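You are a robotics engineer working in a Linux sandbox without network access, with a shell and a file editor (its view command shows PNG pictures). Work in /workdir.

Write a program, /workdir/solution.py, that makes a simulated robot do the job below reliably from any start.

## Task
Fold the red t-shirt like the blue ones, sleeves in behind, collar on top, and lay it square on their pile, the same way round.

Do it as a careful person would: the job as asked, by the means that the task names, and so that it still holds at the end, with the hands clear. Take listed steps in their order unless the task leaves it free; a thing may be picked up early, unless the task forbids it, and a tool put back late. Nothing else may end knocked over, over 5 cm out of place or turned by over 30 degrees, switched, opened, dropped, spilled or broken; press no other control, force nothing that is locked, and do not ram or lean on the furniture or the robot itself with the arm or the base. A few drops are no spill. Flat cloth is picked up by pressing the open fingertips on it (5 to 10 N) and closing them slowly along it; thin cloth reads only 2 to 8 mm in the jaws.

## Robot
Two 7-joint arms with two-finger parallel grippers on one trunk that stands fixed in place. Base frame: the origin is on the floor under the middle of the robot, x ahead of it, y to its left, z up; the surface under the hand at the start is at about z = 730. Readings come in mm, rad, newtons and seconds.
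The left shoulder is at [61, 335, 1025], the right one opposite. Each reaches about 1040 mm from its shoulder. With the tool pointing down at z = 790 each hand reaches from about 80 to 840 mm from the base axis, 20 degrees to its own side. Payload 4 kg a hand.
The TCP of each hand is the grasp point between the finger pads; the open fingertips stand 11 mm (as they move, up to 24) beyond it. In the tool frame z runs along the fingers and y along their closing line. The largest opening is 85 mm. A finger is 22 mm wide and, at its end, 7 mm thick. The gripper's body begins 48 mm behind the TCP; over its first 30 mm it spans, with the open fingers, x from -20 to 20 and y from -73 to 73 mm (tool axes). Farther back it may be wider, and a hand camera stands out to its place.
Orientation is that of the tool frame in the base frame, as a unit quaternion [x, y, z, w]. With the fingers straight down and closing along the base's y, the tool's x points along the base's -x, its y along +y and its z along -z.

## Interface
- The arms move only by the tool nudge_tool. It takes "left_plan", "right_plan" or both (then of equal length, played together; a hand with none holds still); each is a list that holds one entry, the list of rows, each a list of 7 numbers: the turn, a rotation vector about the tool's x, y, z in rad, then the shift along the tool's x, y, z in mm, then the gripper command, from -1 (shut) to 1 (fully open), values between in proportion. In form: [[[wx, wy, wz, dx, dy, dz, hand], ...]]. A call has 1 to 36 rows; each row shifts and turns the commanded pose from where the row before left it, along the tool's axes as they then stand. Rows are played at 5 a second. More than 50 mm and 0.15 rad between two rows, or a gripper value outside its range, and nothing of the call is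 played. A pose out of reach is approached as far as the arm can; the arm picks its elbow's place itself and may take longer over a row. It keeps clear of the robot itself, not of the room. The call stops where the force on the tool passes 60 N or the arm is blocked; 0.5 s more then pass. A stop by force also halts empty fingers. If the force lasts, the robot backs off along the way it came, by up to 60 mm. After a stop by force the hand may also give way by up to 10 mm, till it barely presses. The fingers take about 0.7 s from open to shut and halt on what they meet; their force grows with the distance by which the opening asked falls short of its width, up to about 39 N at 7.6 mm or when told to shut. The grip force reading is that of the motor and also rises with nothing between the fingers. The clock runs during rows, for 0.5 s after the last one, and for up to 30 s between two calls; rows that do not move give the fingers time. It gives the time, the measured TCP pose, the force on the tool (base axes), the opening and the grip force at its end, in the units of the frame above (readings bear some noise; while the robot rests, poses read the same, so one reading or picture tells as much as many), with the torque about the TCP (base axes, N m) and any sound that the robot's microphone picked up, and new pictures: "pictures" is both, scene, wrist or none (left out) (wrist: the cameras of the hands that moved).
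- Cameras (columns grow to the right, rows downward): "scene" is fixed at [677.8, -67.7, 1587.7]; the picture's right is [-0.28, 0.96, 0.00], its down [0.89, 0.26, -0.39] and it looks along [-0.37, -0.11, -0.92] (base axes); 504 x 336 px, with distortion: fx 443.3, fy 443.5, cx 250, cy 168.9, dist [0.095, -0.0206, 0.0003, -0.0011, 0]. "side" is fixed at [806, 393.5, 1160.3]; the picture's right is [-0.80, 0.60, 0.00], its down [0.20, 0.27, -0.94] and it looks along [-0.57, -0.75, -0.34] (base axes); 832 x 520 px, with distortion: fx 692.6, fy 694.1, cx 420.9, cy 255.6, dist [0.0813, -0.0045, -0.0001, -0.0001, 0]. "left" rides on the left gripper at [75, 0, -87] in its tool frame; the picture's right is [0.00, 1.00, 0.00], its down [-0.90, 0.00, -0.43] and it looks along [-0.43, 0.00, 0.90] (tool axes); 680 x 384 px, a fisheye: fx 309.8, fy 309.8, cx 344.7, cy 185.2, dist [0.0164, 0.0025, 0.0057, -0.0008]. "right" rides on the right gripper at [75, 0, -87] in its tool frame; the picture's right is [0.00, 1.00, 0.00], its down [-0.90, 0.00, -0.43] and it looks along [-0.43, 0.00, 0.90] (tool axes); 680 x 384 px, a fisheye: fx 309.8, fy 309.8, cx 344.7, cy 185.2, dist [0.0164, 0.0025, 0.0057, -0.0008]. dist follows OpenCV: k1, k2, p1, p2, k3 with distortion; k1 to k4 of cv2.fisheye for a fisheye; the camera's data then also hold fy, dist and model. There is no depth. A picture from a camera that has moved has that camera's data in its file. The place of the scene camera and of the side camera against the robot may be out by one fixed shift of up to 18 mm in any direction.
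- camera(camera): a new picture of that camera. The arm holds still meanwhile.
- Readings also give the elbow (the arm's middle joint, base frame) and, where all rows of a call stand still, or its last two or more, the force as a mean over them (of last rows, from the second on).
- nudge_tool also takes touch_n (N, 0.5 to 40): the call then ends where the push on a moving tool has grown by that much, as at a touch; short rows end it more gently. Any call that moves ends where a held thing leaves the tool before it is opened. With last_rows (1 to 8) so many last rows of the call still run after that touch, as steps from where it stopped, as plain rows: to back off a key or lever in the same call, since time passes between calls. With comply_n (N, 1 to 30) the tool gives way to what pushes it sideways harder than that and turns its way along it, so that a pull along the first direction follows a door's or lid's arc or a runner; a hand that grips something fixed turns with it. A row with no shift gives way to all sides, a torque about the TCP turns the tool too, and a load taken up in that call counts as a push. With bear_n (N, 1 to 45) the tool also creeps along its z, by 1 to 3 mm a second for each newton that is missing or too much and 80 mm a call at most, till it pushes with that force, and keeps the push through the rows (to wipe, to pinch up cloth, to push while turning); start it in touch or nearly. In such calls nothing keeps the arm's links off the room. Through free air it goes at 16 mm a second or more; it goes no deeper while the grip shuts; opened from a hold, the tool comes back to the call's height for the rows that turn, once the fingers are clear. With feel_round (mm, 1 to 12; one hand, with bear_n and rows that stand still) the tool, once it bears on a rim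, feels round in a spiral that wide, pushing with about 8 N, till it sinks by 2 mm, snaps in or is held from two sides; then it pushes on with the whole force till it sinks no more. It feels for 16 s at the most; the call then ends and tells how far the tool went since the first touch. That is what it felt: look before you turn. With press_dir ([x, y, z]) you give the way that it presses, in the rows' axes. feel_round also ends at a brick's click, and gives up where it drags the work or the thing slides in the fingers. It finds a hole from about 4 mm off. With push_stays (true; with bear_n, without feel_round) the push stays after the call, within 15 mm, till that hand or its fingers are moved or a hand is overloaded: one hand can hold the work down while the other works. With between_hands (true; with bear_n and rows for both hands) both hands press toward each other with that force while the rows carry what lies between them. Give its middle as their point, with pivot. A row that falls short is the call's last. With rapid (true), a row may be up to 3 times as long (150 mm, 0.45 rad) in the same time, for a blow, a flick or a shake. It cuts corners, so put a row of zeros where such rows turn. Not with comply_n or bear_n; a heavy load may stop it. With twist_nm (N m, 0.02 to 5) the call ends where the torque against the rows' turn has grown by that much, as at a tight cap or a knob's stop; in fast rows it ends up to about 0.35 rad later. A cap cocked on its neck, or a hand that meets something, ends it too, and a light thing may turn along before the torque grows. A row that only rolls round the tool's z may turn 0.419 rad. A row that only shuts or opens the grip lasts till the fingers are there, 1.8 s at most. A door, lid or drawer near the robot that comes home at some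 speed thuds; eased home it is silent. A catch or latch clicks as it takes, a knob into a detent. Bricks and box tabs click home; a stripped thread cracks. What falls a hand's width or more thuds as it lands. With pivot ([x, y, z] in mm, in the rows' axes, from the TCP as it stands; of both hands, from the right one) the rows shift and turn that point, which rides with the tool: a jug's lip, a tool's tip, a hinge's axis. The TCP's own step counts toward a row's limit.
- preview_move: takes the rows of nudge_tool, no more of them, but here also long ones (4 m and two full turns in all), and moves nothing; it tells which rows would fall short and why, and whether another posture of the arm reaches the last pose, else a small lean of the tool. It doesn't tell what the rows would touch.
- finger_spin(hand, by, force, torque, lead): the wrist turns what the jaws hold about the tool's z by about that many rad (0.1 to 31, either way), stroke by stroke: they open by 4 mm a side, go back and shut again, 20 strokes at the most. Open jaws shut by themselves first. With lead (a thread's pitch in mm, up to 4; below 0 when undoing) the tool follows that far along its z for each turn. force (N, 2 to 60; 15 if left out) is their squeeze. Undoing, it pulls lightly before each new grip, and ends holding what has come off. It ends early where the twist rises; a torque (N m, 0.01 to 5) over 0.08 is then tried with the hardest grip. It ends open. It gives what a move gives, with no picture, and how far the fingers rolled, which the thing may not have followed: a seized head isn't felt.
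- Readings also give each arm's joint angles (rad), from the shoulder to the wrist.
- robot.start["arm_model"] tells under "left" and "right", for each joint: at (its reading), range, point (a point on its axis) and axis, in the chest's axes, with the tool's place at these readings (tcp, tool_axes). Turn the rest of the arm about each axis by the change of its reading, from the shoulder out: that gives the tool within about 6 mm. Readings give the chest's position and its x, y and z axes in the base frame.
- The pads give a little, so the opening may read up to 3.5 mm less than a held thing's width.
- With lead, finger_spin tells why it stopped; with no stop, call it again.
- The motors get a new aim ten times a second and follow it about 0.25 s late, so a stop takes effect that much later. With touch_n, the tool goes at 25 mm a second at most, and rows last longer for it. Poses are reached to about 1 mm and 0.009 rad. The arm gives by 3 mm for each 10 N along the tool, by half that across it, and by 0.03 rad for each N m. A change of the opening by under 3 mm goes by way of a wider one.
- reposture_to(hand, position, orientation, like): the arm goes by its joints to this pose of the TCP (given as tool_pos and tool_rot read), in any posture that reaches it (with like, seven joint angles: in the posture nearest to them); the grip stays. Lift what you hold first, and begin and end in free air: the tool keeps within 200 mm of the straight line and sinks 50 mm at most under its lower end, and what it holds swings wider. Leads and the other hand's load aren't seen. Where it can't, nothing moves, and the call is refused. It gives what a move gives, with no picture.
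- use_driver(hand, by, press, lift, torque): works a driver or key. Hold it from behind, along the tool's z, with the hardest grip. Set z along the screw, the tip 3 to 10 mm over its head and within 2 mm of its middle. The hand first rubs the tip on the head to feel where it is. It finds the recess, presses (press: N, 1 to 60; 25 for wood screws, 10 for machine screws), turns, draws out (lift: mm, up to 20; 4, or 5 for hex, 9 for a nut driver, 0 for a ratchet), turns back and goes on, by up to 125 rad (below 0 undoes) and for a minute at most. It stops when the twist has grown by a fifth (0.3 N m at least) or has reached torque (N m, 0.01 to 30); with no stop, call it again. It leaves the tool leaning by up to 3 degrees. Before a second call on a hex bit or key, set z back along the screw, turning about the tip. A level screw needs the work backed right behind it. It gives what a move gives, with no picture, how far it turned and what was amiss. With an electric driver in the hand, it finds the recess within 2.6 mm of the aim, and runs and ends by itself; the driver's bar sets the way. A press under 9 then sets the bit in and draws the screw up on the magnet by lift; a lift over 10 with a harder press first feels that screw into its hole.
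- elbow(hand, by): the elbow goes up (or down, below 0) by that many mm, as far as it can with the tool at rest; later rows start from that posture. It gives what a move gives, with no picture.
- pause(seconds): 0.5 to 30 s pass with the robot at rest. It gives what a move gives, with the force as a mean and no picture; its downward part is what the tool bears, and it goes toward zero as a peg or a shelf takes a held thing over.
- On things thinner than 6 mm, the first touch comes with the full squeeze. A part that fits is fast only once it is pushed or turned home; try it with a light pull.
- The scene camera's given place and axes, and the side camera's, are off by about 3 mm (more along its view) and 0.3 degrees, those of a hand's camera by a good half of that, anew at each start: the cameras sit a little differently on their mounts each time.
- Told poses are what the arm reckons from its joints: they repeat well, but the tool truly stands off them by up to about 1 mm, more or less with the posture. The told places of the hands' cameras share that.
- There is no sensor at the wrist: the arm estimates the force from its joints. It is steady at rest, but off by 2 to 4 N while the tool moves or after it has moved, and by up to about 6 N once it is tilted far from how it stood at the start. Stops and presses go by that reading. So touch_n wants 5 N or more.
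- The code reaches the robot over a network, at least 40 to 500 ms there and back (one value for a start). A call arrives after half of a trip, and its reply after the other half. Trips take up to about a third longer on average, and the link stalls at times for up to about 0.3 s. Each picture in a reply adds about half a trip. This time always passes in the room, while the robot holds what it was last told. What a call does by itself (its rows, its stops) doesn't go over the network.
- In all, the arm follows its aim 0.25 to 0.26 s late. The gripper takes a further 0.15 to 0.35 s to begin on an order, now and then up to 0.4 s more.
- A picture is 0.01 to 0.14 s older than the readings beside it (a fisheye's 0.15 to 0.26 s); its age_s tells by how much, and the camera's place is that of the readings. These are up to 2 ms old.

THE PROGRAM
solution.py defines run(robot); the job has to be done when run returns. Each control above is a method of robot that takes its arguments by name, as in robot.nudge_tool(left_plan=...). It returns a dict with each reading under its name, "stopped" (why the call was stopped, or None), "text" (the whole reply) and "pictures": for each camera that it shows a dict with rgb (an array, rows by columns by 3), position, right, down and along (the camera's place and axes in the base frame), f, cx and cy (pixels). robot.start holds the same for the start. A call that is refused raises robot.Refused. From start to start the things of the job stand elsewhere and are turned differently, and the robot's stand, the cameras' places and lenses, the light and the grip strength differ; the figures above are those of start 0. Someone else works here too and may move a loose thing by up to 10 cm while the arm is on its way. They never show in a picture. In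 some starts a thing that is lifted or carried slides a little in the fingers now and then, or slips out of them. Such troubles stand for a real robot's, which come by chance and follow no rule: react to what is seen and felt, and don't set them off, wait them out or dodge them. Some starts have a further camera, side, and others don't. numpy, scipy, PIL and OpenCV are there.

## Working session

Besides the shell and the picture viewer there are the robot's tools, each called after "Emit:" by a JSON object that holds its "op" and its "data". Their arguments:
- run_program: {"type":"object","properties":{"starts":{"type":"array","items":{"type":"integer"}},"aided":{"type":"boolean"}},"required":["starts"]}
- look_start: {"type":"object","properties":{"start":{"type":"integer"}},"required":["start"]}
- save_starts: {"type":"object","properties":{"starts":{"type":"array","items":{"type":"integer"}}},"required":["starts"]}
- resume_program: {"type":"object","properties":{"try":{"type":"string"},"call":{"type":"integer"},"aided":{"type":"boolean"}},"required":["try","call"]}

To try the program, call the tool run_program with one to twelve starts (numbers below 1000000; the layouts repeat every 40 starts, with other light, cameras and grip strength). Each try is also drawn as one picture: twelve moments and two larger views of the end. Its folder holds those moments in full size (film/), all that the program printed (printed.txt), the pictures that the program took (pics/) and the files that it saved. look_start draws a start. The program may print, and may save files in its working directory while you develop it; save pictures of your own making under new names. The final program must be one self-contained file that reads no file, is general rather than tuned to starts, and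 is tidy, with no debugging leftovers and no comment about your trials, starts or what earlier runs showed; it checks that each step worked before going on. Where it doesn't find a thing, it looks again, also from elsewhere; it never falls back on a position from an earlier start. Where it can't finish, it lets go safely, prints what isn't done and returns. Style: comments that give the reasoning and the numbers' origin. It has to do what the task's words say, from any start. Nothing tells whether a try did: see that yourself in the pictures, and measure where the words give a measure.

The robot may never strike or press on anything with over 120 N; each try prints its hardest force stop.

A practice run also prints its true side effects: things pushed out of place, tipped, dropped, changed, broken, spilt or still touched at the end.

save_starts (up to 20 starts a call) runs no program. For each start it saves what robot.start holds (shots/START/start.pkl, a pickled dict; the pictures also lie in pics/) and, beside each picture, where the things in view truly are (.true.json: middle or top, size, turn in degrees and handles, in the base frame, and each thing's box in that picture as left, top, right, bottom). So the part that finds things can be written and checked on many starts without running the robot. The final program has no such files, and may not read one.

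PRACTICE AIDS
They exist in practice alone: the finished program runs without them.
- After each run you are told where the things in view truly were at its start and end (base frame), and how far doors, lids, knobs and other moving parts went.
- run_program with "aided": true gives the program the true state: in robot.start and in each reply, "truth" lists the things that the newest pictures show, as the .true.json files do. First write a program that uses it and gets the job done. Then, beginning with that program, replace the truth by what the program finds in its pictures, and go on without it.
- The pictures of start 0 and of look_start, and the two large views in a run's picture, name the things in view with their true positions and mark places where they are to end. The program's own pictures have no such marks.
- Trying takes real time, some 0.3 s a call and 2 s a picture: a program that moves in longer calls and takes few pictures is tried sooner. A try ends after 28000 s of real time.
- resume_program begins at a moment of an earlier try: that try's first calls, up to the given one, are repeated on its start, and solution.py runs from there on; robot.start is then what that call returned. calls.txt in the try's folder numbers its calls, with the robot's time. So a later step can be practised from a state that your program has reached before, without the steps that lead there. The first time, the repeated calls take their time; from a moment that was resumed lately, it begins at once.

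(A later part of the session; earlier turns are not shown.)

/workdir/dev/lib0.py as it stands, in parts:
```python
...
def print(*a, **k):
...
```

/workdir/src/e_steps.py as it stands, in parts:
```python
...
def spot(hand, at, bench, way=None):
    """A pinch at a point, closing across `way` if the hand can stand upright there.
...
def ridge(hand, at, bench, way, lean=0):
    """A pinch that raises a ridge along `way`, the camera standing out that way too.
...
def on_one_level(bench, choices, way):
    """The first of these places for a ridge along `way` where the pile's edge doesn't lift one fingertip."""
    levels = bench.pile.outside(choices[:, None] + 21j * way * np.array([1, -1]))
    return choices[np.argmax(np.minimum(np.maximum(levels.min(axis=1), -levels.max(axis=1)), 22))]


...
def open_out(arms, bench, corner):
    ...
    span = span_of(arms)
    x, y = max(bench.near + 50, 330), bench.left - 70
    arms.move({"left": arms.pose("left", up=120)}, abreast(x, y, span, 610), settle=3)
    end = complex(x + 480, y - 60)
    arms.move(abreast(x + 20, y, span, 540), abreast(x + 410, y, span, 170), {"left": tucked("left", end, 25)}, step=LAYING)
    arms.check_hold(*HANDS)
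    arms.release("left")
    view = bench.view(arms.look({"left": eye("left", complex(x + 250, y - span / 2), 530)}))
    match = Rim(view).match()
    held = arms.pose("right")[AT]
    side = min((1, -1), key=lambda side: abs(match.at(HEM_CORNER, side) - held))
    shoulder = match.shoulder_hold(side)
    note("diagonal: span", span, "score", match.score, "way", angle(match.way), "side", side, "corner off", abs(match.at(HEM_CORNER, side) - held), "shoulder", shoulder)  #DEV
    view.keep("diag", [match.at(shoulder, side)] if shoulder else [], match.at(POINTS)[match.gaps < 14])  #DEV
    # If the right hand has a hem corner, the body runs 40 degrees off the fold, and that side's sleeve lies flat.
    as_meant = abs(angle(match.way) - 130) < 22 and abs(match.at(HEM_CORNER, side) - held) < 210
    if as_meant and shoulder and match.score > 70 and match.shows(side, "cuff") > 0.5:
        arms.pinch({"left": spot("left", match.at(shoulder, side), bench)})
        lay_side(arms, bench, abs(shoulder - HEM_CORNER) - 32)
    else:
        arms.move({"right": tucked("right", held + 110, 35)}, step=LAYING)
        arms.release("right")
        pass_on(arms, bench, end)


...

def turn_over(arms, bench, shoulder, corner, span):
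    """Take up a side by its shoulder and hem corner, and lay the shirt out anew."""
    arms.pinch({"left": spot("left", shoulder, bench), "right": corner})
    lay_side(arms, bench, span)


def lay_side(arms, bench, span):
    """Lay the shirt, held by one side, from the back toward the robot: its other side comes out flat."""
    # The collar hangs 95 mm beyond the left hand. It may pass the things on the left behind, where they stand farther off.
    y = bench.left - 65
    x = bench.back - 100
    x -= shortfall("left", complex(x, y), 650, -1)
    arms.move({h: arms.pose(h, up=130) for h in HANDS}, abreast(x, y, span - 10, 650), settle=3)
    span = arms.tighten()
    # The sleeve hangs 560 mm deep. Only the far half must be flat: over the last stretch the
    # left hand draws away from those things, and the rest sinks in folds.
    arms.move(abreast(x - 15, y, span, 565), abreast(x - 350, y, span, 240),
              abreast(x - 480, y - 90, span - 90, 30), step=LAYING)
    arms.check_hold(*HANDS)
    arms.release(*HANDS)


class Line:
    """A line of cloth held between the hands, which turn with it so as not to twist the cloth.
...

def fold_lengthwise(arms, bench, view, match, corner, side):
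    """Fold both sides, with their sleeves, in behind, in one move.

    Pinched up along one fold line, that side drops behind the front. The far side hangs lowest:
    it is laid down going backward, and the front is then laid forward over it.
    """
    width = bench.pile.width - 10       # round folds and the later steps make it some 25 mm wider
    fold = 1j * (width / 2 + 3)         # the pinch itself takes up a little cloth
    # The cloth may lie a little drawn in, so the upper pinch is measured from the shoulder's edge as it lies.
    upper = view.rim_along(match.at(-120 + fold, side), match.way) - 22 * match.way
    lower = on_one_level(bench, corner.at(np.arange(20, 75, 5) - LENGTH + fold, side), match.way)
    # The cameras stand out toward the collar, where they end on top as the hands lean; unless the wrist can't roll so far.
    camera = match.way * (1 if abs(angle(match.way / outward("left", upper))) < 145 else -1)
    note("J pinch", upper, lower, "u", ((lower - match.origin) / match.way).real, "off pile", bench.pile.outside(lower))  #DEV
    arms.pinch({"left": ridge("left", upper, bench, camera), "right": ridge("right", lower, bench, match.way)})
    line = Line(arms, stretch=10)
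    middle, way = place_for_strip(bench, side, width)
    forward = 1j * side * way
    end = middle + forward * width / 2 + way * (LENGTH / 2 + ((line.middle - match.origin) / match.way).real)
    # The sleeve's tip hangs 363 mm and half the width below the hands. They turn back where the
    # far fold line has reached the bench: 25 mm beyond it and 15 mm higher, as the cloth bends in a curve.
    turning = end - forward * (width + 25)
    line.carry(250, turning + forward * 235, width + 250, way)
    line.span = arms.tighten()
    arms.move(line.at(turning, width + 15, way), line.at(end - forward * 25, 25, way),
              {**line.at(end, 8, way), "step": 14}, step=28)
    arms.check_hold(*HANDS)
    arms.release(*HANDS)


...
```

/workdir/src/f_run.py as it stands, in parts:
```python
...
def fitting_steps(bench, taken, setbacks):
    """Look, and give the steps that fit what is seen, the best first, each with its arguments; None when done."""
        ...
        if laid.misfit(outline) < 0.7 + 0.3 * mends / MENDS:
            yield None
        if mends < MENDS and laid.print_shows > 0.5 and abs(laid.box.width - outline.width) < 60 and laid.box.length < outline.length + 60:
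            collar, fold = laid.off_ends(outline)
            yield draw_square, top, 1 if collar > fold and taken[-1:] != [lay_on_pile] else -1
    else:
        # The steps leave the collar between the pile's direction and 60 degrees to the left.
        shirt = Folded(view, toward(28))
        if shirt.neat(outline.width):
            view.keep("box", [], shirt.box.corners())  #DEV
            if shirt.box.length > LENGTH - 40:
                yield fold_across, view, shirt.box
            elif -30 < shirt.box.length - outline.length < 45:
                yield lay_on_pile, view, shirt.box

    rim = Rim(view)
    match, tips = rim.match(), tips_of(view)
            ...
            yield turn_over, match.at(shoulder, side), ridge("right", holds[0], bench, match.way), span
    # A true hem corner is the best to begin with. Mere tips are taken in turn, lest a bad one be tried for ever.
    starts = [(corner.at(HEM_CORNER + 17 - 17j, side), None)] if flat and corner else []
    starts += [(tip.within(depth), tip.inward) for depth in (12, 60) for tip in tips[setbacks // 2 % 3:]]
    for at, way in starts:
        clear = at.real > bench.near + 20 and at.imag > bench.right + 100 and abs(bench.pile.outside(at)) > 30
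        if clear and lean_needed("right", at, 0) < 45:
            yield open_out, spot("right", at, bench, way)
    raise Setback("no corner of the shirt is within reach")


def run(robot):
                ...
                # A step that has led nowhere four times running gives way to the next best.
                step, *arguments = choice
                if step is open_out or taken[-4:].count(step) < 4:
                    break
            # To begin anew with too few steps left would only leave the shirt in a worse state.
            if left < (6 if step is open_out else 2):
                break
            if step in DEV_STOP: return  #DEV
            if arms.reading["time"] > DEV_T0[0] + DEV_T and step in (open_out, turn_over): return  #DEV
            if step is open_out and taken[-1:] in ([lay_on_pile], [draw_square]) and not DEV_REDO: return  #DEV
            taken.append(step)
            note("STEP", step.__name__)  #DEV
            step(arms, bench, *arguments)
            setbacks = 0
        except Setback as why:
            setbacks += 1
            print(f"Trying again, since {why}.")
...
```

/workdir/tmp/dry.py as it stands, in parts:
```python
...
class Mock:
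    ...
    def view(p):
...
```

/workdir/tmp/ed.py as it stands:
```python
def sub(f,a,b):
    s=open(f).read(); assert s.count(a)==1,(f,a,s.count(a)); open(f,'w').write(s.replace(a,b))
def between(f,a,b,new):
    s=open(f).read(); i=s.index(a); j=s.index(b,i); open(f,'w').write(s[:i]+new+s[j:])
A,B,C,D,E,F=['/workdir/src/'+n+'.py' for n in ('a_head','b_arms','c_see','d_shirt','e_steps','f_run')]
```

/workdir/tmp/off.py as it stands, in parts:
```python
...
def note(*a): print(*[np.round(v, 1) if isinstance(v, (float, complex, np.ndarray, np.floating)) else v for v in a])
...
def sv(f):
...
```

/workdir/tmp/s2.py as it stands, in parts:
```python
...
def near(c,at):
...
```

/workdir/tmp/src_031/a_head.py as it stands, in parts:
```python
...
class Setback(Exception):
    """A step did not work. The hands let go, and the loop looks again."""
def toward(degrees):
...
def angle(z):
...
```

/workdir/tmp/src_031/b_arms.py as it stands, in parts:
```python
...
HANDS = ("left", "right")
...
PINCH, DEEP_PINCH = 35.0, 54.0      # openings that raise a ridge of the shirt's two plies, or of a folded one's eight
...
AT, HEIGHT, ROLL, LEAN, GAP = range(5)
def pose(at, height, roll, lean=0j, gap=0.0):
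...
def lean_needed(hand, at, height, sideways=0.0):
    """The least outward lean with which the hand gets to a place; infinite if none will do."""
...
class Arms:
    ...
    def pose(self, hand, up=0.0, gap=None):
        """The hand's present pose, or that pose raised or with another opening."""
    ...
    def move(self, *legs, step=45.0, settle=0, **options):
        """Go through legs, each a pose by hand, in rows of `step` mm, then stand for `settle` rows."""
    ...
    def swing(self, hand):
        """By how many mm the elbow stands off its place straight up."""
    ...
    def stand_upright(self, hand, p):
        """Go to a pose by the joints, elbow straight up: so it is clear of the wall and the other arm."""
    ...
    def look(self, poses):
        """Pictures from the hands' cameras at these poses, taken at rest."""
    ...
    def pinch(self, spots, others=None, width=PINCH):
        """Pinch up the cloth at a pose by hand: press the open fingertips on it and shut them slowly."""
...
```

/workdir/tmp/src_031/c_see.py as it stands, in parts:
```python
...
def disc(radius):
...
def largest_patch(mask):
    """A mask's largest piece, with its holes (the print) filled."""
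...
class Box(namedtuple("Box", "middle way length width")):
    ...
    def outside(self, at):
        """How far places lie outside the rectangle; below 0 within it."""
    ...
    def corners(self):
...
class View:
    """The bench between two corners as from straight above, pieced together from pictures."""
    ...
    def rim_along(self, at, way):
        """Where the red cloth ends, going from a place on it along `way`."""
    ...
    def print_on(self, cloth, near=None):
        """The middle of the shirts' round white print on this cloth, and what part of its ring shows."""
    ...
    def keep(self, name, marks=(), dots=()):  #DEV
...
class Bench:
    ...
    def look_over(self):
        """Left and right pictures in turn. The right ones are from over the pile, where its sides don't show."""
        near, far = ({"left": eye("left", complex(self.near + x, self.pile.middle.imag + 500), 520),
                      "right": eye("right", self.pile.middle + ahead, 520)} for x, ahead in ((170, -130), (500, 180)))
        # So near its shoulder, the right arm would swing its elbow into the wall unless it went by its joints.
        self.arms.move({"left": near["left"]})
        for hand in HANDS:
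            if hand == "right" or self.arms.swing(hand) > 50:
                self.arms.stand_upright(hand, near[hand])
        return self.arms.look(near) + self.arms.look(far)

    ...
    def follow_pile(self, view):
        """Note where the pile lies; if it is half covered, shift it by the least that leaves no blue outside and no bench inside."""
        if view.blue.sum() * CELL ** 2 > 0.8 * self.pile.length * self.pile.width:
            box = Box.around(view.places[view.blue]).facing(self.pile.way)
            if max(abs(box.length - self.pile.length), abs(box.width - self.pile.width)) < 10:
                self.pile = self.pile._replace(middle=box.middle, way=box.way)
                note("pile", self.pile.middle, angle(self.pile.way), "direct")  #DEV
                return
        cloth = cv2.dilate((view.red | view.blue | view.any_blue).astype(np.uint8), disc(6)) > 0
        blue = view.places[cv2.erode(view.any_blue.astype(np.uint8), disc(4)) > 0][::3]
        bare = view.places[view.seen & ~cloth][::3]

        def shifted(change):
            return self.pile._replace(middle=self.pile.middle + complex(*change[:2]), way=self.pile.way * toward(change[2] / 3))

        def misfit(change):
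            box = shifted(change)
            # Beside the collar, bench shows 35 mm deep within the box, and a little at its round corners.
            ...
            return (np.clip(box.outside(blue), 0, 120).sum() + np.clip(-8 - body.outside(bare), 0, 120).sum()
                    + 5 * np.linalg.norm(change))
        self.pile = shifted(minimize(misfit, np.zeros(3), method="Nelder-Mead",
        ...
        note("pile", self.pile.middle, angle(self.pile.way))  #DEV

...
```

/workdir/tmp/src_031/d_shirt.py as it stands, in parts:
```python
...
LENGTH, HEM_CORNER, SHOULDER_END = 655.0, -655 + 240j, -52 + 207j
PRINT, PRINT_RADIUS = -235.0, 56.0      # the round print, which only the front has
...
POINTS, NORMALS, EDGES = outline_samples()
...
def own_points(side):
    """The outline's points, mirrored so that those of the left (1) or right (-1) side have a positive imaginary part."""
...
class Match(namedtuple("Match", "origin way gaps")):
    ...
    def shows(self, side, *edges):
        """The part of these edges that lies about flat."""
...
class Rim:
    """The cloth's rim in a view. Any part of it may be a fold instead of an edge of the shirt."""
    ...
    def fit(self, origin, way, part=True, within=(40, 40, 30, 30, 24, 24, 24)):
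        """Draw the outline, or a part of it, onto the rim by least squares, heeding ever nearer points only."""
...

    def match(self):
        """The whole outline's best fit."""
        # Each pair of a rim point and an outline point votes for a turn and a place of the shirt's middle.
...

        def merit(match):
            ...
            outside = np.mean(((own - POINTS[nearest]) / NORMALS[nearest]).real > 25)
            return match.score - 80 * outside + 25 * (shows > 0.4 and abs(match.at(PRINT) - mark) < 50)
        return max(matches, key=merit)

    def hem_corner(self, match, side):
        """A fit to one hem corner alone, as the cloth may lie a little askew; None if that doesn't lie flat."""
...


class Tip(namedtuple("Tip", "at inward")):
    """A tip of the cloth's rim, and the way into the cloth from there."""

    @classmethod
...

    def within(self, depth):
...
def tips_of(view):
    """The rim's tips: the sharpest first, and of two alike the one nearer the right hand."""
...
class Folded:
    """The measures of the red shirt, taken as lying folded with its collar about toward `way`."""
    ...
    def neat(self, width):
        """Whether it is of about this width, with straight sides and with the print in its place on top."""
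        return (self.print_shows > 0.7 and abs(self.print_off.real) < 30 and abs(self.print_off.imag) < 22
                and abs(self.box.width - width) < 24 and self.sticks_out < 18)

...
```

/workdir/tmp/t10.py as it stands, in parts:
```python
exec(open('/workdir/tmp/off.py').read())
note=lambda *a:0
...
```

View /workdir/tmp/a.png

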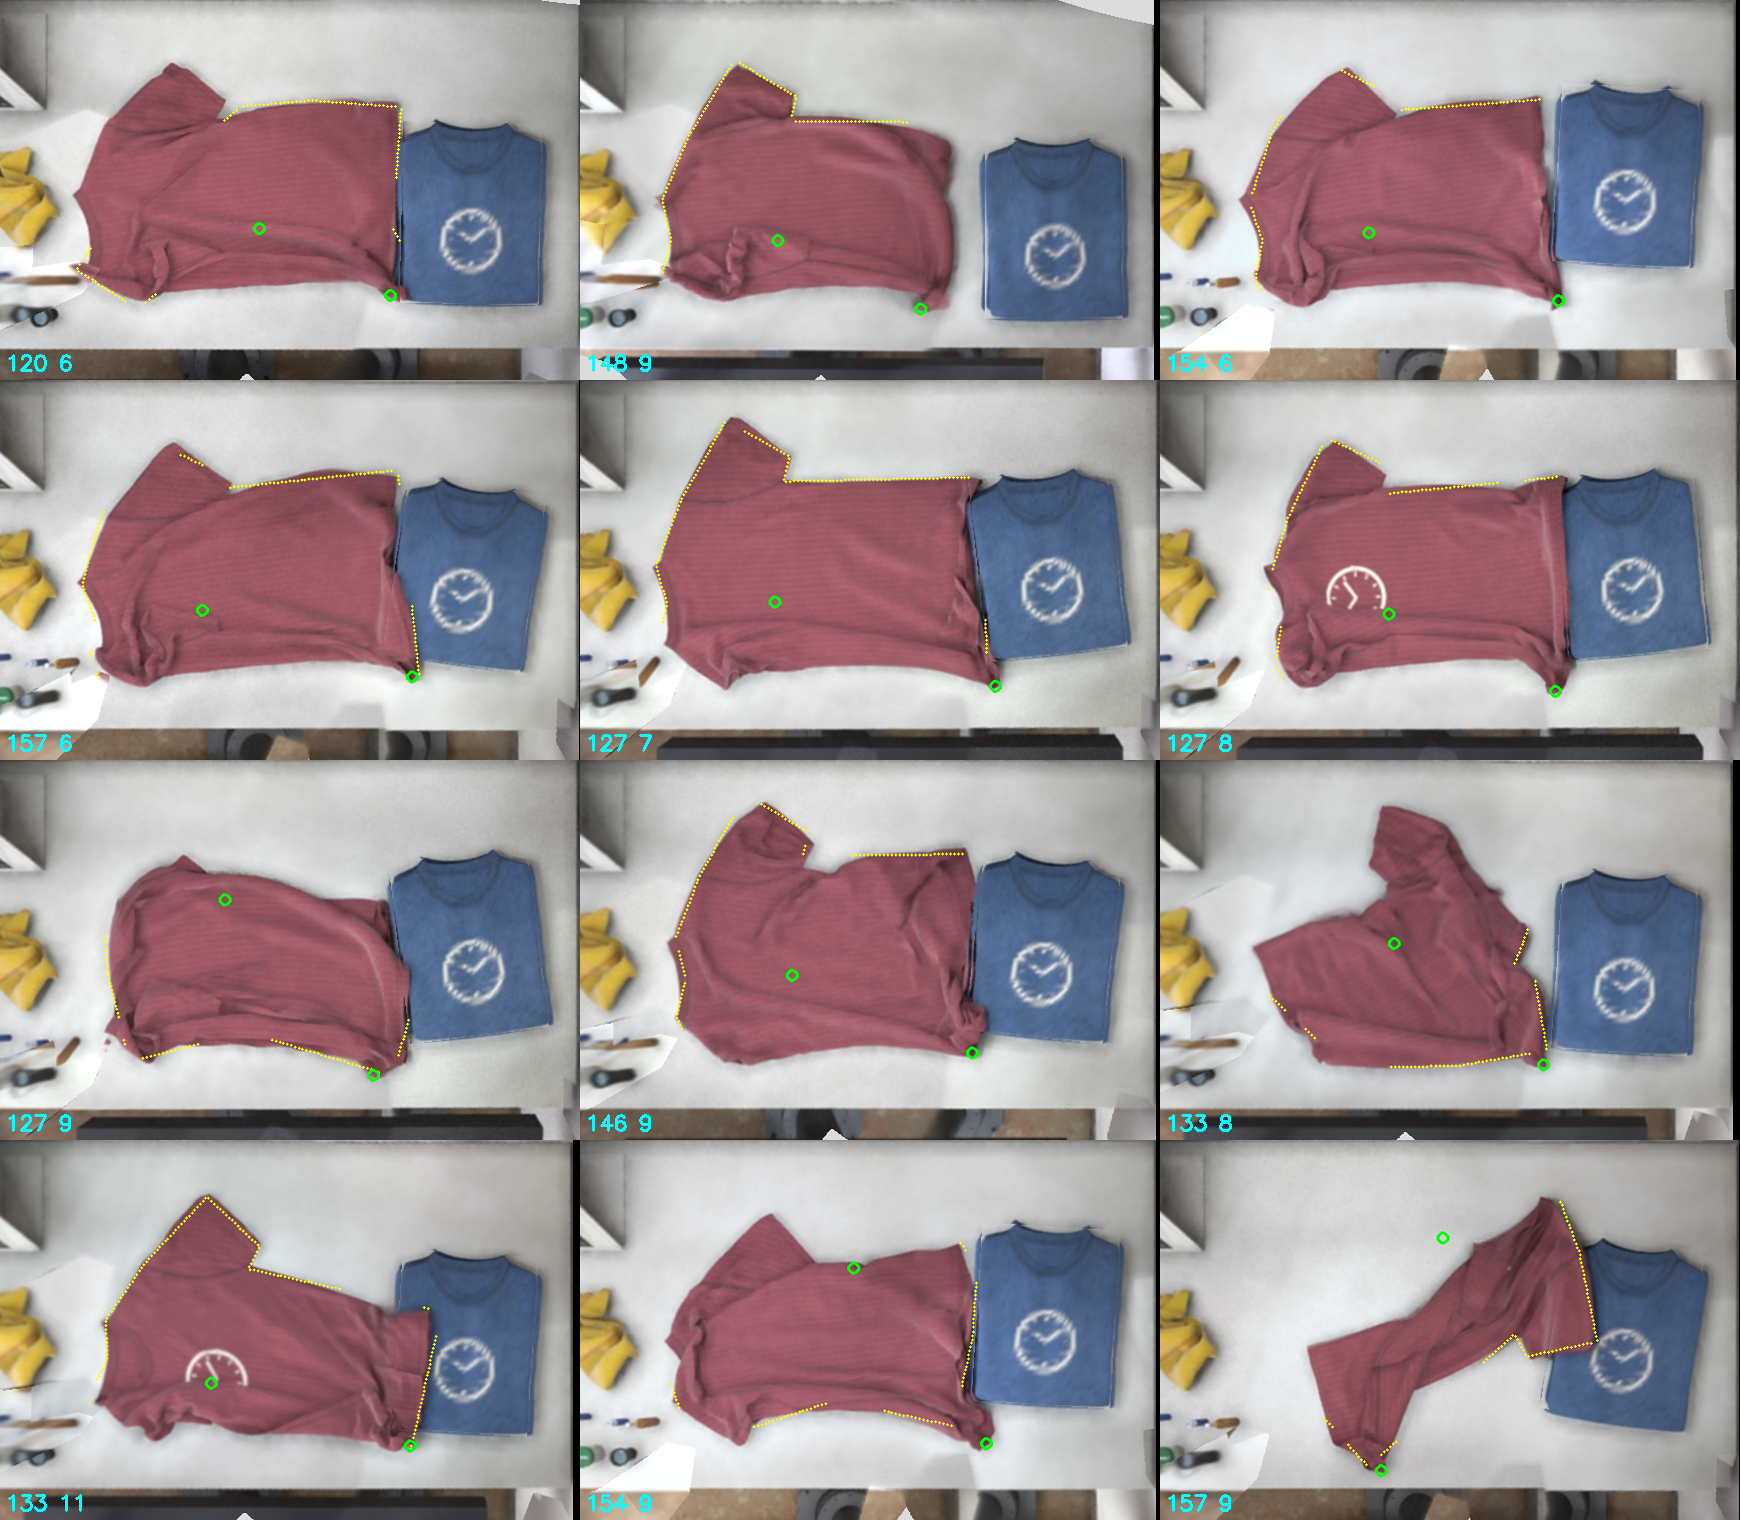

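```bash
cd /workdir; python3 - <<'E'
import re,glob
for d in sorted(glob.glob('runs/030_*')+glob.glob('runs/015_*')):
    L=open(d+'/log.txt').read().split('\n'); cur=None
    for l in L:
        if l.startswith('STEP'):
            if cur and cur[1]: print(d[5:],cur[0],cur[2],' '.join(cur[1]))
            cur=[l.split()[1][:9],[],'']
        if cur and l.startswith('  #') and not cur[1]: cur[2]=re.findall(r' o([\d.]+)',l)
        if 'TIGHT' in l and cur:
            w=l.split(); cur[1].append(f'{float(w[1]):.0f}:{float(w[2])/10:.1f}')
    if cur and cur[1]: print(d[5:],cur[0],cur[2],' '.join(cur[1]))
E
```

```text
015_start101 open_out ['3.1', '4.3'] 532:7.2 537:7.9 542:8.3 547:8.4 552:9.4 557:10.2 562:12.2
015_start81 open_out ['2.8', '4.1'] 545:0.8 550:1.0 555:1.9 560:1.4 565:2.5 570:3.2 575:3.2 580:3.5 585:4.0 590:5.1
015_start83 open_out ['1.9', '3.5'] 546:0.3 551:0.9 556:2.4 561:2.8 566:2.2 571:2.9 576:2.9 581:4.3 586:4.9
015_start83 fold_leng ['3.5', '2.9'] 549:-0.4 554:0.7 559:0.4 564:0.6 569:0.2 574:0.3 579:0.5 584:0.1 589:0.5 594:0.1 599:0.7 604:1.1 609:1.4
015_start83 fold_acro ['2.9', '2.9'] 226:-0.1 231:0.9 236:0.6 241:1.1 246:1.5 251:1.5 256:1.3 261:1.9 266:3.0 271:3.5 276:2.7 281:3.4 286:4.0
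015_start89 open_out ['3.2', '3.6'] 549:3.9 554:4.7 559:5.2 564:5.5 569:6.5 574:7.2 579:7.8 584:8.3
015_start89 turn_over ['3.6', '2.0'] 542:1.2 547:1.6 552:1.8 557:0.8 562:1.2 567:0.7 572:1.1 577:1.5 582:2.4 587:2.4 592:3.5 597:4.1 602:4.3
015_start91 open_out ['3.1', '4.4'] 547:1.9 552:1.7 557:2.3 562:2.5 567:2.5 572:2.6 577:3.6 582:4.3 587:6.2
015_start91 fold_leng ['3.1', '3.1'] 553:1.1 558:2.1 563:1.2 568:1.6 573:1.6 578:2.2 583:1.6 588:2.4 593:1.7 598:3.0 603:2.3 608:4.0 613:4.0
015_start91 fold_acro ['2.3', '2.7'] 238:-0.5 243:-0.3 248:0.8 253:1.1 258:2.1 263:2.0 268:2.8 273:2.6 278:4.2
015_start92 open_out ['2.8', '3.5'] 549:2.3 554:3.2 559:4.0 564:3.9 569:4.2 574:4.8 579:6.5
015_start92 fold_leng ['3.5', '2.5'] 563:1.0 568:2.0 573:1.6 578:1.8 583:1.5 588:1.7 593:1.2 598:1.2 603:1.3 608:1.8 613:2.9 618:2.9 623:3.5
015_start92 fold_acro ['3.5', '2.0'] 240:2.0 245:2.2 250:2.1 255:2.6 260:2.4 265:3.6 270:4.2 275:4.5 280:4.9 285:5.7 290:7.0
015_start93 open_out ['2.3', '4.0'] 548:1.4 553:2.4 558:2.9 563:3.8 568:3.4 573:2.9 578:3.6 583:4.1 588:5.0 593:5.8
015_start93 fold_leng ['2.0', '2.0'] 532:0.1 536:0.2 542:0.1 546:0.2 552:0.5 556:0.3 562:0.2 566:-0.4 572:-0.2 576:-0.1 582:-0.2 586:0.0 592:-0.2
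015_start93 fold_acro ['2.9', '2.9'] 221:-0.4 226:-0.6 231:-0.7 236:-0.6 241:-1.0 246:-0.1 251:0.2 256:0.5 261:-0.0 266:1.1 271:1.5 276:2.6 281:4.2
015_start95 open_out ['2.3', '3.1'] 548:2.5 553:1.6 558:2.4 563:2.5 568:3.6 573:3.9 578:4.8 583:4.5 588:4.4 593:4.5 598:4.8 603:6.3
015_start95 fold_leng ['3.5', '3.5'] 514:-0.4 519:-0.0 524:0.6 529:-0.2 534:-0.3 539:0.2 544:0.7 549:0.3 554:0.7 559:1.0 564:1.4 569:1.1 574:1.5
015_start96 open_out ['3.2', '3.2'] 546:1.9 551:1.9 556:2.8 561:3.7 566:4.1 571:4.7 576:5.6 581:6.8
015_start96 fold_leng ['3.8', '1.9'] 539:1.0 544:1.5 549:1.5 554:1.4 559:2.1 564:1.1 569:2.2 574:1.6 579:1.4 584:2.6 589:2.4 594:2.4 599:2.4
015_start96 fold_acro ['2.6', '2.6'] 239:-0.1 244:-0.4 249:-0.6 254:0.0 259:1.0 264:0.5 269:1.0 274:1.8 279:2.8 284:2.8 289:4.8
015_start98 open_out ['2.3', '3.1'] 547:0.4 552:0.4 557:1.8 562:1.7 567:2.0 572:2.7 577:3.2 582:3.9 587:4.6
015_start98 fold_leng ['3.6', '3.6'] 566:1.2 571:1.7 576:1.9 581:1.8 586:1.5 591:2.4 596:1.5 601:2.1 606:2.2 611:2.4 616:2.1 621:2.6 626:3.7
015_start98 fold_acro ['2.3', '2.3'] 233:0.2 238:0.6 243:0.7 248:0.3 253:0.7 258:1.9 263:2.0 268:2.6 273:3.2 278:4.0 283:4.9
030_start120 open_out ['1.9', '3.4'] 552:4.0 560:3.5 568:4.8 576:5.9 584:6.7
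030_start120 turn_over ['3.0', '2.3'] 520:1.4 528:1.9 536:1.2 544:0.9 552:1.8 560:0.8 568:1.9 576:2.8 584:4.1
030_start122 open_out ['2.7', '4.3'] 550:0.5 558:1.0 566:1.5 574:2.3 582:2.0 590:3.9
030_start125 open_out ['2.0', '3.2'] 552:2.5 560:3.0 568:3.5 576:4.3 584:4.9 592:6.9
030_start125 fold_leng ['3.2', '2.0'] 583:2.4 591:1.8 599:1.7 607:2.6 615:2.6 623:1.8 631:3.5 639:3.8 647:6.0
030_start127 open_out ['3.5', '1.9'] 549:1.4 557:1.9 565:1.2 573:1.1 581:0.7 589:2.0 597:2.6 605:3.5 613:3.2 621:3.6
030_start127 turn_over ['2.4', '3.2'] 524:0.4 532:1.1 540:3.0 548:1.7 556:3.3
030_start127 turn_over ['1.9', '3.5'] 488:1.1 496:1.1 504:1.4 512:0.8 520:1.6 528:3.0 536:3.4 544:4.5
030_start129 open_out ['2.2', '3.6'] 554:1.4 562:1.6 570:2.3 578:2.9 586:3.6 594:4.5
030_start129 fold_leng ['3.6', '2.5'] 596:0.1 604:0.5 612:0.7 620:0.4 628:1.0 636:1.7 644:2.2 652:3.3
030_start133 open_out ['1.9', '3.6'] 551:2.0 559:2.6 567:3.8 575:4.6 583:5.2
030_start133 open_out ['1.9', '3.1'] 537:8.0 545:10.3 553:12.0
030_start133 open_out ['2.4', '3.1'] 552:0.1 560:1.1 568:0.9 576:1.6 584:2.8 592:4.0
030_start137 open_out ['4.0', '4.0'] 543:4.5 551:6.3 559:7.4
030_start138 open_out ['3.2', '4.0'] 550:1.5 558:1.6 566:2.5 574:3.2 582:4.3 590:6.2
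030_start138 fold_leng ['3.5', '2.4'] 535:-0.3 543:0.3 551:0.8 559:0.6 567:1.6 575:2.3 583:2.3 591:3.9
030_start146 open_out ['2.8', '2.8'] 548:3.2 556:3.5 564:5.3 572:6.7
030_start146 turn_over ['3.1', '2.8'] 494:0.9 502:0.7 510:0.5 518:1.1 526:0.8 534:0.7 542:0.8 550:1.8 558:1.8 566:2.2 574:2.9 582:3.3
030_start146 fold_leng ['3.7', '3.1'] 588:0.7 596:1.4 604:2.7 612:2.1 620:4.1
030_start148 open_out ['3.6', '2.8'] 549:3.0 557:3.0 565:4.0 573:3.8 581:5.0 589:5.7 597:6.8
030_start148 turn_over ['2.4', '3.6'] 445:2.1 453:1.2 461:2.3 469:2.2 477:2.2 485:3.2 493:3.6 501:4.3
030_start154 open_out ['2.0', '3.6'] 547:0.9 555:1.9 563:2.6 571:4.8
030_start154 turn_over ['2.7', '2.4'] 510:-0.3 518:-0.1 526:-0.0 534:-0.6 542:0.1 550:0.3 558:0.2 566:1.1 574:2.6
030_start154 open_out ['3.2', '2.7'] 551:-0.2 559:0.7 567:1.9 575:1.8 583:3.8
030_start157 open_out ['4.0', '3.2'] 550:1.4 558:1.2 566:1.1 574:2.0 582:1.9 590:4.4
030_start157 turn_over ['4.8', '2.8'] 555:-0.9 563:-0.2 571:0.9 579:1.8 587:2.1
```

```bash
cd /workdir; python3 - <<'E'
import re,glob
for d in sorted(glob.glob('runs/014_*')+glob.glob('runs/015_*')+glob.glob('runs/030_*')):
    L=open(d+'/log.txt').read().split('\n')
    left=float(re.search(r'bench near.*',open(d+'/log.txt').read()).group(0).split()[8])
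    for i,l in enumerate(L):
        if l.startswith('STEP fold_len'):
            c=[x for x in L[i:] if x.startswith('  #')][:3]
            print(d[5:],L[i+1][-32:],[re.findall(r' o([\d.]+)',x) for x in c[1:]], re.findall(r'R\(([^)]*)\)',c[1]))
    ys=[]
    for l in L:
        if l.startswith('  #'):
            for h,x,y,z in re.findall(r'([LR])\((-?\d+),(-?\d+),(-?\d+)\)',l):
                if int(z)<20: ys.append((round(left-int(y)),h,int(x)))
    print('     nearest left',sorted(ys)[:1])
E
```

```text
     nearest left [(104, 'R', 842)]
014_start42 7-144.9j) u -635.0 off pile 31.0 [['3.1', '2.8'], ['2.8', '2.5']] ['709,-145,5']
     nearest left [(20, 'L', 712)]
014_start44 .4-98.1j) u -635.0 off pile 36.1 [['3.5', '2.3'], ['3.2', '2.3']] ['640,-100,6']
     nearest left [(17, 'L', 665)]
     nearest left [(113, 'R', 845)]
     nearest left [(54, 'L', 686)]
     nearest left [(47, 'L', 764)]
     nearest left [(109, 'R', 636)]
     nearest left [(165, 'R', 360)]
     nearest left [(46, 'L', 681)]
     nearest left [(42, 'R', 458)]
     nearest left [(48, 'L', 839)]
     nearest left [(15, 'L', 778)]
     nearest left [(130, 'L', 811)]
     nearest left [(126, 'L', 826)]
     nearest left [(107, 'L', 709)]
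015_start83 3-213.5j) u -603.8 off pile 29.0 [['3.8', '2.9'], ['3.5', '2.9']] ['639,-211,5']
     nearest left [(71, 'L', 689)]
     nearest left [(130, 'L', 811)]
     nearest left [(78, 'L', 688)]
015_start91 .6-90.3j) u -614.4 off pile 29.2 [['6.1', '6.1'], ['3.1', '3.1']] ['639,-89,4']
     nearest left [(40, 'L', 659)]
015_start92 .3-98.1j) u -621.6 off pile 35.5 [['4.0', '4.8'], ['3.5', '2.5']] ['631,-98,6']
     nearest left [(40, 'L', 656)]
015_start93 4-257.3j) u -589.0 off pile 24.4 [['2.0', '6.8'], ['2.0', '2.0']] ['575,-257,7']
     nearest left [(81, 'L', 608)]
015_start95 1-137.8j) u -562.8 off pile 27.8 [['7.0', '7.0'], ['3.5', '3.5']] ['562,-135,6']
     nearest left [(83, 'L', 610)]
015_start96 3-102.5j) u -585.7 off pile 34.5 [['4.8', '4.8'], ['3.8', '1.9']] ['625,-103,6']
     nearest left [(69, 'L', 651)]
015_start98 9-172.5j) u -619.5 off pile 33.8 [['4.0', '3.6'], ['3.6', '3.6']] ['584,-171,6']
     nearest left [(62, 'L', 618)]
     nearest left [(-1, 'R', 409)]
     nearest left [(129, 'L', 831)]
030_start125 1-127.6j) u -614.0 off pile 32.2 [['7.2', '2.0'], ['3.2', '2.0']] ['623,-126,4']
     nearest left [(70, 'L', 663)]
     nearest left [(60, 'L', 647)]
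030_start129 -325.7j) u -622.9 off pile -42.8 [['4.3', '4.7'], ['3.6', '2.5']] ['619,-326,44']
     nearest left [(67, 'L', 651)]
     nearest left [(165, 'R', 304)]
     nearest left [(130, 'L', 807)]
030_start138 8-181.9j) u -563.2 off pile 23.9 [['6.7', '2.9'], ['3.5', '2.4']] ['582,-181,5']
     nearest left [(50, 'L', 597)]
030_start146 3-247.4j) u -619.9 off pile 28.6 [['3.7', '3.7'], ['3.7', '3.1']] ['638,-247,5']
     nearest left [(42, 'L', 591)]
     nearest left [(90, 'L', 663)]
     nearest left [(89, 'L', 824)]
     nearest left [(47, 'R', 421)]
```

```bash
cd /workdir; cp -r src tmp/src_031b; cat > tmp/e1.py <<'E'
exec(open('/workdir/tmp/ed.py').read())
# --- pile following
sub(C,'''        cloth = cv2.dilate((view.red | view.blue | view.any_blue).astype(np.uint8), disc(6)) > 0
''','''        cloth = cv2.dilate((largest_patch(view.red | view.any_blue) | view.red | view.blue).astype(np.uint8), disc(6)) > 0
''')
sub(C,'''                    + 5 * np.linalg.norm(change))''','''                    + 25 * np.linalg.norm(change))''')
# --- look_over order
between(C,"        # So near its shoulder, the right arm would swing","        return self.arms.look(near)",'''        # The hand that has come farther over to the other's side withdraws first.
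        off = sum(self.arms.pose(h)[AT].imag - near[h][AT].imag for h in HANDS)
        for hand in HANDS[::-1 if off > 0 else 1]:
            if hand == "left":
                self.arms.move({hand: near[hand]})
            # So near its shoulder, the right arm would swing its elbow into the wall unless it went by its joints.
            if hand == "right" or self.arms.swing(hand) > 50:
                self.arms.stand_upright(hand, near[hand])
''')
# --- shirt: prior, fold line instead of hem corner
sub(D,'''    def match(self):
        """The whole outline's best fit."""''','''    def match(self, expected):
        """The whole outline's best fit; one with the collar about toward `expected` is preferred."""''')
sub(D,'''            return match.score - 80 * outside + 25 * (shows > 0.4 and abs(match.at(PRINT) - mark) < 50)''',
'''            return (match.score - 80 * outside + 25 * (shows > 0.4 and abs(match.at(PRINT) - mark) < 50)
                    + 12 * (abs(angle(match.way / expected)) < 22))''')
between(D,"    def hem_corner(self","\n\nclass Tip",'''    def fold_line(self, match, side, fold):
        """Where the line `fold` mm beside the middle line meets the shoulder and the hem; None if they don't lie flat.

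        The cloth lies a little drawn in and askew, so each end is measured from the edges next to it.
        """
        collar = np.isin(EDGES, ("neck", "shoulder")) & (own_points(side).imag > 0)
        neck = self.fit(match.origin, match.way, collar, (40, 30, 22, 16, 16))
        outward = 1j * side * match.way
        try:
            upper = self.view.rim_along(neck.at(-120 + 1j * fold, side), neck.way)
            inner = match.at(150 - LENGTH + 1j * fold, side)
            edge = self.view.rim_along(inner, outward)
            # Between the side edge and the line some 14 mm of cloth don't show: they lie in the edge's curve and in ripples.
            lower = self.view.rim_along(edge - outward * (HEM_CORNER.imag - fold - 14), -match.way)
        except Setback:
            return None
        off = (lower - match.at(-LENGTH + 1j * fold, side)) / match.way
        note("   fold line: neck flat", 100 * np.mean(neck.gaps[collar] < 14), "lower off", off)  #DEV
        flat = np.mean(neck.gaps[collar] < 14) > 0.7 and -45 < off.real < 75 and abs(off.imag) < 60
        return (upper, lower) if flat else None
''')
# --- steps
sub(E,"match = Rim(view).match()","match = Rim(view).match(toward(130))")
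sub(E,"    as_meant = abs(angle(match.way) - 130) < 22 and abs(match.at(HEM_CORNER, side) - held) < 210\n",
      "    as_meant = abs(angle(match.way) - 130) < 22 and abs(match.at(HEM_CORNER, side) - held) < 210 and span > 490\n")
between(E,"def turn_over(","def lay_side(","")
sub(E,"21j * way * np.array([1, -1])","25j * way * np.array([1, -1])")
between(E,"def fold_lengthwise(","    middle, way = place_for_strip",'''def strip_width(bench):
    """Round folds and the later steps make the folded shirt some 25 mm wider than the strip is laid."""
    return bench.pile.width - 17


def fold_lengthwise(arms, bench, match, side, upper, lower):
    """Fold both sides, with their sleeves, in behind, in one move.

    Pinched up along one fold line, that side drops behind the front. The far side hangs lowest:
    it is laid down going backward, and the front is then laid forward over it.
    """
    width = strip_width(bench)
    # Some way in from the hem the pinch gets both plies, and misses a hem that has turned under.
    upper -= 22 * match.way
    lower = on_one_level(bench, lower + match.way * np.r_[55:100:5, 50:15:-5], match.way)
    # The cameras stand out toward the collar, where they end on top as the hands lean; unless the wrist can't roll so far.
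    camera = match.way * (1 if abs(angle(match.way / outward("left", upper))) < 145 else -1)
    note("J pinch", upper, lower, "u", ((lower - match.origin) / match.way).real, "off pile", bench.pile.outside(lower))  #DEV
    arms.pinch({"left": ridge("left", upper, bench, camera), "right": ridge("right", lower, bench, match.way)}, width=PINCH + 9)
    line = Line(arms, stretch=20)
''')
# --- choosing
between(F,"        if shirt.neat(outline.width):","    raise Setback(\"no corner",'''        view.keep("box", [], shirt.box.corners()) if shirt.print_shows > 0.7 and shirt.box.width < 350 else 0  #DEV
        if shirt.box.length > LENGTH - 40 and shirt.neat(outline.width - 10):
            yield fold_across, view, shirt.box
        if -30 < shirt.box.length - outline.length < 45 and shirt.neat(outline.width - 2):
            yield lay_on_pile, view, shirt.box

    rim = Rim(view)
    match, tips = rim.match(1j), tips_of(view)
    side = max((1, -1), key=lambda side: match.shows(side, "side", "sleeve", "shoulder"))
    laid_out = match.score > 75 and 50 < angle(match.way) < 130
    print_in_place = view.print_on(view.red, near=match.at(PRINT))[1] > 0.2
    print_up = print_in_place or view.print_on(view.red)[1] > 0.45
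    note("MATCH score", match.score, "way", angle(match.way), "side", side, "corner", 0, "shoulder", 0, "front", 100 * print_in_place + print_up, {e: int(100 * match.shows(side, e)) for e in ("hem", "side", "armpit", "cuff", "sleeve", "shoulder", "neck")})  #DEV
    view.keep("see", [match.at(PRINT), tips[0].at], match.at(POINTS)[match.gaps < 14])  #DEV
    if laid_out and print_in_place and match.shows(side, "cuff", "sleeve") > 0.5:
        ends = rim.fold_line(match, side, strip_width(bench) / 2 + 13)      # the round fold takes up 13 mm
        if ends:
            yield fold_lengthwise, match, side, *ends

    # Opened out from the hem corner that is on the left when the print is up, the shirt comes to lie print up.
    starts, shirt = [], Folded(view, toward(40))
    if laid_out or (print_up and shirt.box.length > LENGTH - 80 and shirt.box.width < 360):
        corner = match.at(HEM_CORNER, 1 if print_up else -1) if laid_out else shirt.box.corners()[2]
        starts = [(tip, depth) for tip in tips if abs(tip.at - corner) < 140 and setbacks < 2 for depth in (12, 25, 40, 55)]
    # Other tips are taken in turn, lest a bad one be tried for ever.
    starts += [(tip, depth) for depth in (12, 60) for tip in tips[setbacks // 2 % 3:]]
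    for tip, depth in starts:
        at = tip.within(depth)
        clear = at.real > bench.near + 20 and bench.right + 100 < at.imag < bench.left - 110 and abs(bench.pile.outside(at)) > 25
        if clear and lean_needed("right", at, 0) < 45:
            note("   start", at, depth, "wanted" if len(starts) > 2 * len(tips) else "")  #DEV
            yield open_out, spot("right", at, bench, tip.inward)
''')
sub(F,"step in (open_out, turn_over): return","step is open_out: return")
sub(D,"abs(self.print_off.imag) < 22\n                and abs(self.box.width - width) < 24","abs(self.print_off.imag) < 27\n                and abs(self.box.width - width) < 26")
E
python3 tmp/e1.py && ./build.sh && sed -n 1,60p src/f_run.py
```

```text
1243 solution.py


# ---------------------------------------------------------------------------------------------
# Choosing the step
# ---------------------------------------------------------------------------------------------
STEPS = 30          # looks in all: a fold takes five to ten
MENDS = 4           # times that an end is laid anew on the pile before the shirt is folded anew


def fitting_steps(bench, taken, setbacks):
    """Look, and give the steps that fit what is seen, the best first, each with its arguments; None when done."""
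    view, top = bench.survey()
    if not view.shows_shirt():
        raise Setback("the red shirt was not seen")
    outline = bench.pile._replace(length=bench.pile.length + 2 * BLUR, width=bench.pile.width + 2 * BLUR)
    if top.shows_shirt() and outline.outside(view.places[view.red].mean()) < 0:
        laid = Folded(top, outline.way)
        mends = next(k for k, step in enumerate([*taken[::-1], None]) if step is not draw_square)
        top.keep("onpile", [*outline.corners()], laid.box.corners())  #DEV
        note("PACKET misfit", laid.misfit(outline) * 100, (laid.box.corners() - outline.corners()) / outline.way, "mends", mends)  #DEV
        # The aim is well within what is allowed; with each mend less of a margin will do.
        if laid.misfit(outline) < 0.7 + 0.3 * mends / MENDS:
            yield None
        if mends < MENDS and laid.print_shows > 0.5 and abs(laid.box.width - outline.width) < 60 and laid.box.length < outline.length + 60:
            collar, fold = laid.off_ends(outline)
            yield draw_square, top, 1 if collar > fold and taken[-1:] != [lay_on_pile] else -1
    else:
        # The steps leave the collar between the pile's direction and 60 degrees to the left.
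        shirt = Folded(view, toward(28))
        view.keep("box", [], shirt.box.corners()) if shirt.print_shows > 0.7 and shirt.box.width < 350 else 0  #DEV
        if shirt.box.length > LENGTH - 40 and shirt.neat(outline.width - 10):
            yield fold_across, view, shirt.box
        if -30 < shirt.box.length - outline.length < 45 and shirt.neat(outline.width - 2):
            yield lay_on_pile, view, shirt.box

    rim = Rim(view)
    match, tips = rim.match(1j), tips_of(view)
    side = max((1, -1), key=lambda side: match.shows(side, "side", "sleeve", "shoulder"))
    laid_out = match.score > 75 and 50 < angle(match.way) < 130
    print_in_place = view.print_on(view.red, near=match.at(PRINT))[1] > 0.2
    print_up = print_in_place or view.print_on(view.red)[1] > 0.45
    note("MATCH score", match.score, "way", angle(match.way), "side", side, "corner", 0, "shoulder", 0, "front", 100 * print_in_place + print_up, {e: int(100 * match.shows(side, e)) for e in ("hem", "side", "armpit", "cuff", "sleeve", "shoulder", "neck")})  #DEV
    view.keep("see", [match.at(PRINT), tips[0].at], match.at(POINTS)[match.gaps < 14])  #DEV
    if laid_out and print_in_place and match.shows(side, "cuff", "sleeve") > 0.5:
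        ends = rim.fold_line(match, side, strip_width(bench) / 2 + 13)      # the round fold takes up 13 mm
        if ends:
            yield fold_lengthwise, match, side, *ends

    # Opened out from the hem corner that is on the left when the print is up, the shirt comes to lie print up.
    starts, shirt = [], Folded(view, toward(40))
    if laid_out or (print_up and shirt.box.length > LENGTH - 80 and shirt.box.width < 360):
        corner = match.at(HEM_CORNER, 1 if print_up else -1) if laid_out else shirt.box.corners()[2]
        starts = [(tip, depth) for tip in tips if abs(tip.at - corner) < 140 and setbacks < 2 for depth in (12, 25, 40, 55)]
    # Other tips are taken in turn, lest a bad one be tried for ever.
    starts += [(tip, depth) for depth in (12, 60) for tip in tips[setbacks // 2 % 3:]]
    for tip, depth in starts:
        at = tip.within(depth)
        clear = at.real > bench.near + 20 and bench.right + 100 < at.imag < bench.left - 110 and abs(bench.pile.outside(at)) > 25
        if clear and lean_needed("right", at, 0) < 45:
            note("   start", at, depth, "wanted" if len(starts) > 2 * len(tips) else "")  #DEV
```

```bash
cd /workdir; cat > tmp/t11.py <<'E'
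exec(open('/workdir/tmp/off.py').read())
View.keep=lambda *a,**k:0
buf=[]
def note(*a): buf.append(' '.join(str(np.round(v) if isinstance(v,(float,complex,np.ndarray,np.floating)) else v) for v in a))
ims=[]
for f in sorted(glob.glob('/workdir/tmp/sv_0*.pkl')):
    if not os.path.basename(f)[3:6] in sys.argv[1:]: continue
    v,B=sv(f); B.survey=lambda:(v,v); buf.clear()
    if B.pile.outside(v.places[v.red].mean())<0: continue
    try: ch=next(fitting_steps(B,[],0))
    except Setback as e: print(f,e); continue
    m=[b for b in buf if b.startswith('MATCH')]; m=m[0].split() if m else None
    if m and float(m[2])<70 and not any('wanted' in b for b in buf): continue
    print(os.path.basename(f)[3:-4],ch[0].__name__, (m[2],m[4],m[6],m[12]) if m else '', [b.strip() for b in buf if 'fold line' in b or 'start' in b])
    if ch[0] is fold_lengthwise or any('wanted' in b for b in buf):
        im=np.clip(v.colour[...,::-1]*220,0,255).astype(np.uint8); hi=v.places[0,0]; px=lambda z:(int((hi.imag-z.imag)/2),int((hi.real-z.real)/2))
        if ch[0] is fold_lengthwise:
            mt=ch[1]; lo=on_one_level(B,ch[4]+mt.way*np.r_[55:100:5,50:15:-5],mt.way); cv2.line(im,px(ch[3]-22*mt.way),px(lo),(0,255,255),2)
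        else: cv2.circle(im,px(ch[1][AT]),7,(0,255,0),3)
        im=cv2.resize(im,(390,256),interpolation=cv2.INTER_AREA); cv2.putText(im,os.path.basename(f)[4:-4].replace('start',''),(3,250),0,0.55,(255,0,0),2); ims.append(im)
while len(ims)%5: ims.append(ims[0]*0)
cv2.imwrite('/workdir/tmp/a.png',np.vstack([np.hstack(ims[i:i+5]) for i in range(0,len(ims),5)]))
E
time python3 tmp/t11.py 015 030
```

```text
015_start101_067 open_out ('73.0', '-119.0', '-1', '0') ['start (292+167j) 12']
015_start81_052 fold_lengthwise ('118.0', '87.0', '-1', '101') ['fold line: neck flat 100.0 lower off (61-18j)']
015_start83_049 fold_lengthwise ('119.0', '84.0', '-1', '101') ['fold line: neck flat 100.0 lower off (38-16j)']
015_start83_075 fold_across  []
015_start89_047 fold_lengthwise ('78.0', '87.0', '-1', '101') ['fold line: neck flat 96.0 lower off (45-11j)']
015_start89_073 open_out ('95.0', '93.0', '-1', '0') ['start (748-271j) 12 wanted']
015_start91_075 fold_across  []
015_start92_073 fold_across  []
015_start93_051 fold_lengthwise ('119.0', '85.0', '-1', '101') ['fold line: neck flat 100.0 lower off (52-15j)']
015_start93_077 fold_across  []
015_start95_053 fold_lengthwise ('105.0', '86.0', '-1', '101') ['fold line: neck flat 100.0 lower off (47-7j)']
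015_start96_047 fold_lengthwise ('116.0', '87.0', '-1', '101') ['fold line: neck flat 100.0 lower off (47-15j)']
015_start96_073 fold_across  []
015_start98_050 fold_lengthwise ('118.0', '86.0', '-1', '101') ['fold line: neck flat 100.0 lower off (21-15j)']
015_start98_077 fold_across  []
030_start120_053 fold_lengthwise ('115.0', '85.0', '-1', '101') ['fold line: neck flat 100.0 lower off (54-19j)']
030_start120_075 open_out ('87.0', '91.0', '-1', '0') ['start (727-306j) 12 wanted']
030_start122_059 open_out ('75.0', '-122.0', '-1', '0') ['start (340+176j) 12']
030_start122_091 fold_lengthwise ('87.0', '89.0', '-1', '101') ['fold line: neck flat 100.0 lower off (45-18j)']
030_start125_054 fold_lengthwise ('117.0', '85.0', '-1', '101') ['fold line: neck flat 100.0 lower off (25-21j)']
030_start125_077 fold_across  []
030_start125_088 lay_on_pile  []
030_start127_079 open_out ('121.0', '91.0', '-1', '0') ['start (664-131j) 40 wanted']
030_start127_096 open_out ('93.0', '96.0', '-1', '1') ['start (285-169j) 12 wanted']
030_start129_054 fold_lengthwise ('127.0', '87.0', '-1', '101') ['fold line: neck flat 100.0 lower off (14-11j)']
030_start129_076 fold_across  []
030_start129_087 lay_on_pile  []
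030_start129_098 lay_on_pile  []
030_start133_052 fold_lengthwise ('121.0', '86.0', '-1', '101') ['fold line: neck flat 100.0 lower off (25-16j)']
030_start133_081 open_out ('78.0', '159.0', '1', '0') ['start (298-247j) 12']
030_start133_112 fold_lengthwise ('125.0', '78.0', '-1', '101') ['fold line: neck flat 100.0 lower off (7+2j)']
030_start137_046 open_out ('90.0', '-111.0', '1', '0') ['start (302-114j) 12']
030_start137_073 open_out ('71.0', '60.0', '-1', '0') ['start (328-142j) 12']
030_start137_101 fold_lengthwise ('107.0', '83.0', '-1', '101') ['fold line: neck flat 100.0 lower off (63-4j)']
030_start138_054 fold_lengthwise ('114.0', '88.0', '-1', '101') ['fold line: neck flat 100.0 lower off (33-15j)']
030_start138_076 fold_across  []
030_start138_087 lay_on_pile  []
030_start146_058 open_out ('82.0', '-128.0', '-1', '0') ['start (293+115j) 12']
030_start146_088 open_out ('95.0', '91.0', '-1', '0') ['start (758-245j) 12 wanted']
030_start146_112 fold_lengthwise ('107.0', '94.0', '-1', '101') ['fold line: neck flat 100.0 lower off (16-25j)']
030_start146_129 open_out ('53.0', '50.0', '1', '101') ['start (278-89j) 40 wanted']
030_start148_047 open_out ('84.0', '3.0', '-1', '0') ['start (326+34j) 12']
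030_start148_081 open_out ('112.0', '89.0', '-1', '101') ['fold line: neck flat 100.0 lower off (121-10j)', 'start (361-299j) 12 wanted']
030_start148_102 open_out ('107.0', '90.0', '-1', '0') ['start (602-267j) 12 wanted']
030_start154_051 fold_lengthwise ('109.0', '86.0', '-1', '101') ['fold line: neck flat 100.0 lower off (46-24j)']
030_start157_054 fold_lengthwise ('120.0', '95.0', '-1', '101') ['fold line: neck flat 100.0 lower off (7+44j)']
030_start157_072 open_out ('84.0', '96.0', '-1', '0') ['start (796-162j) 12 wanted']
030_start157_098 open_out ('86.0', '-48.0', '-1', '0') ['start (346+183j) 12']
real	0m30.301s
user	0m29.382s
sys	0m0.882s
```

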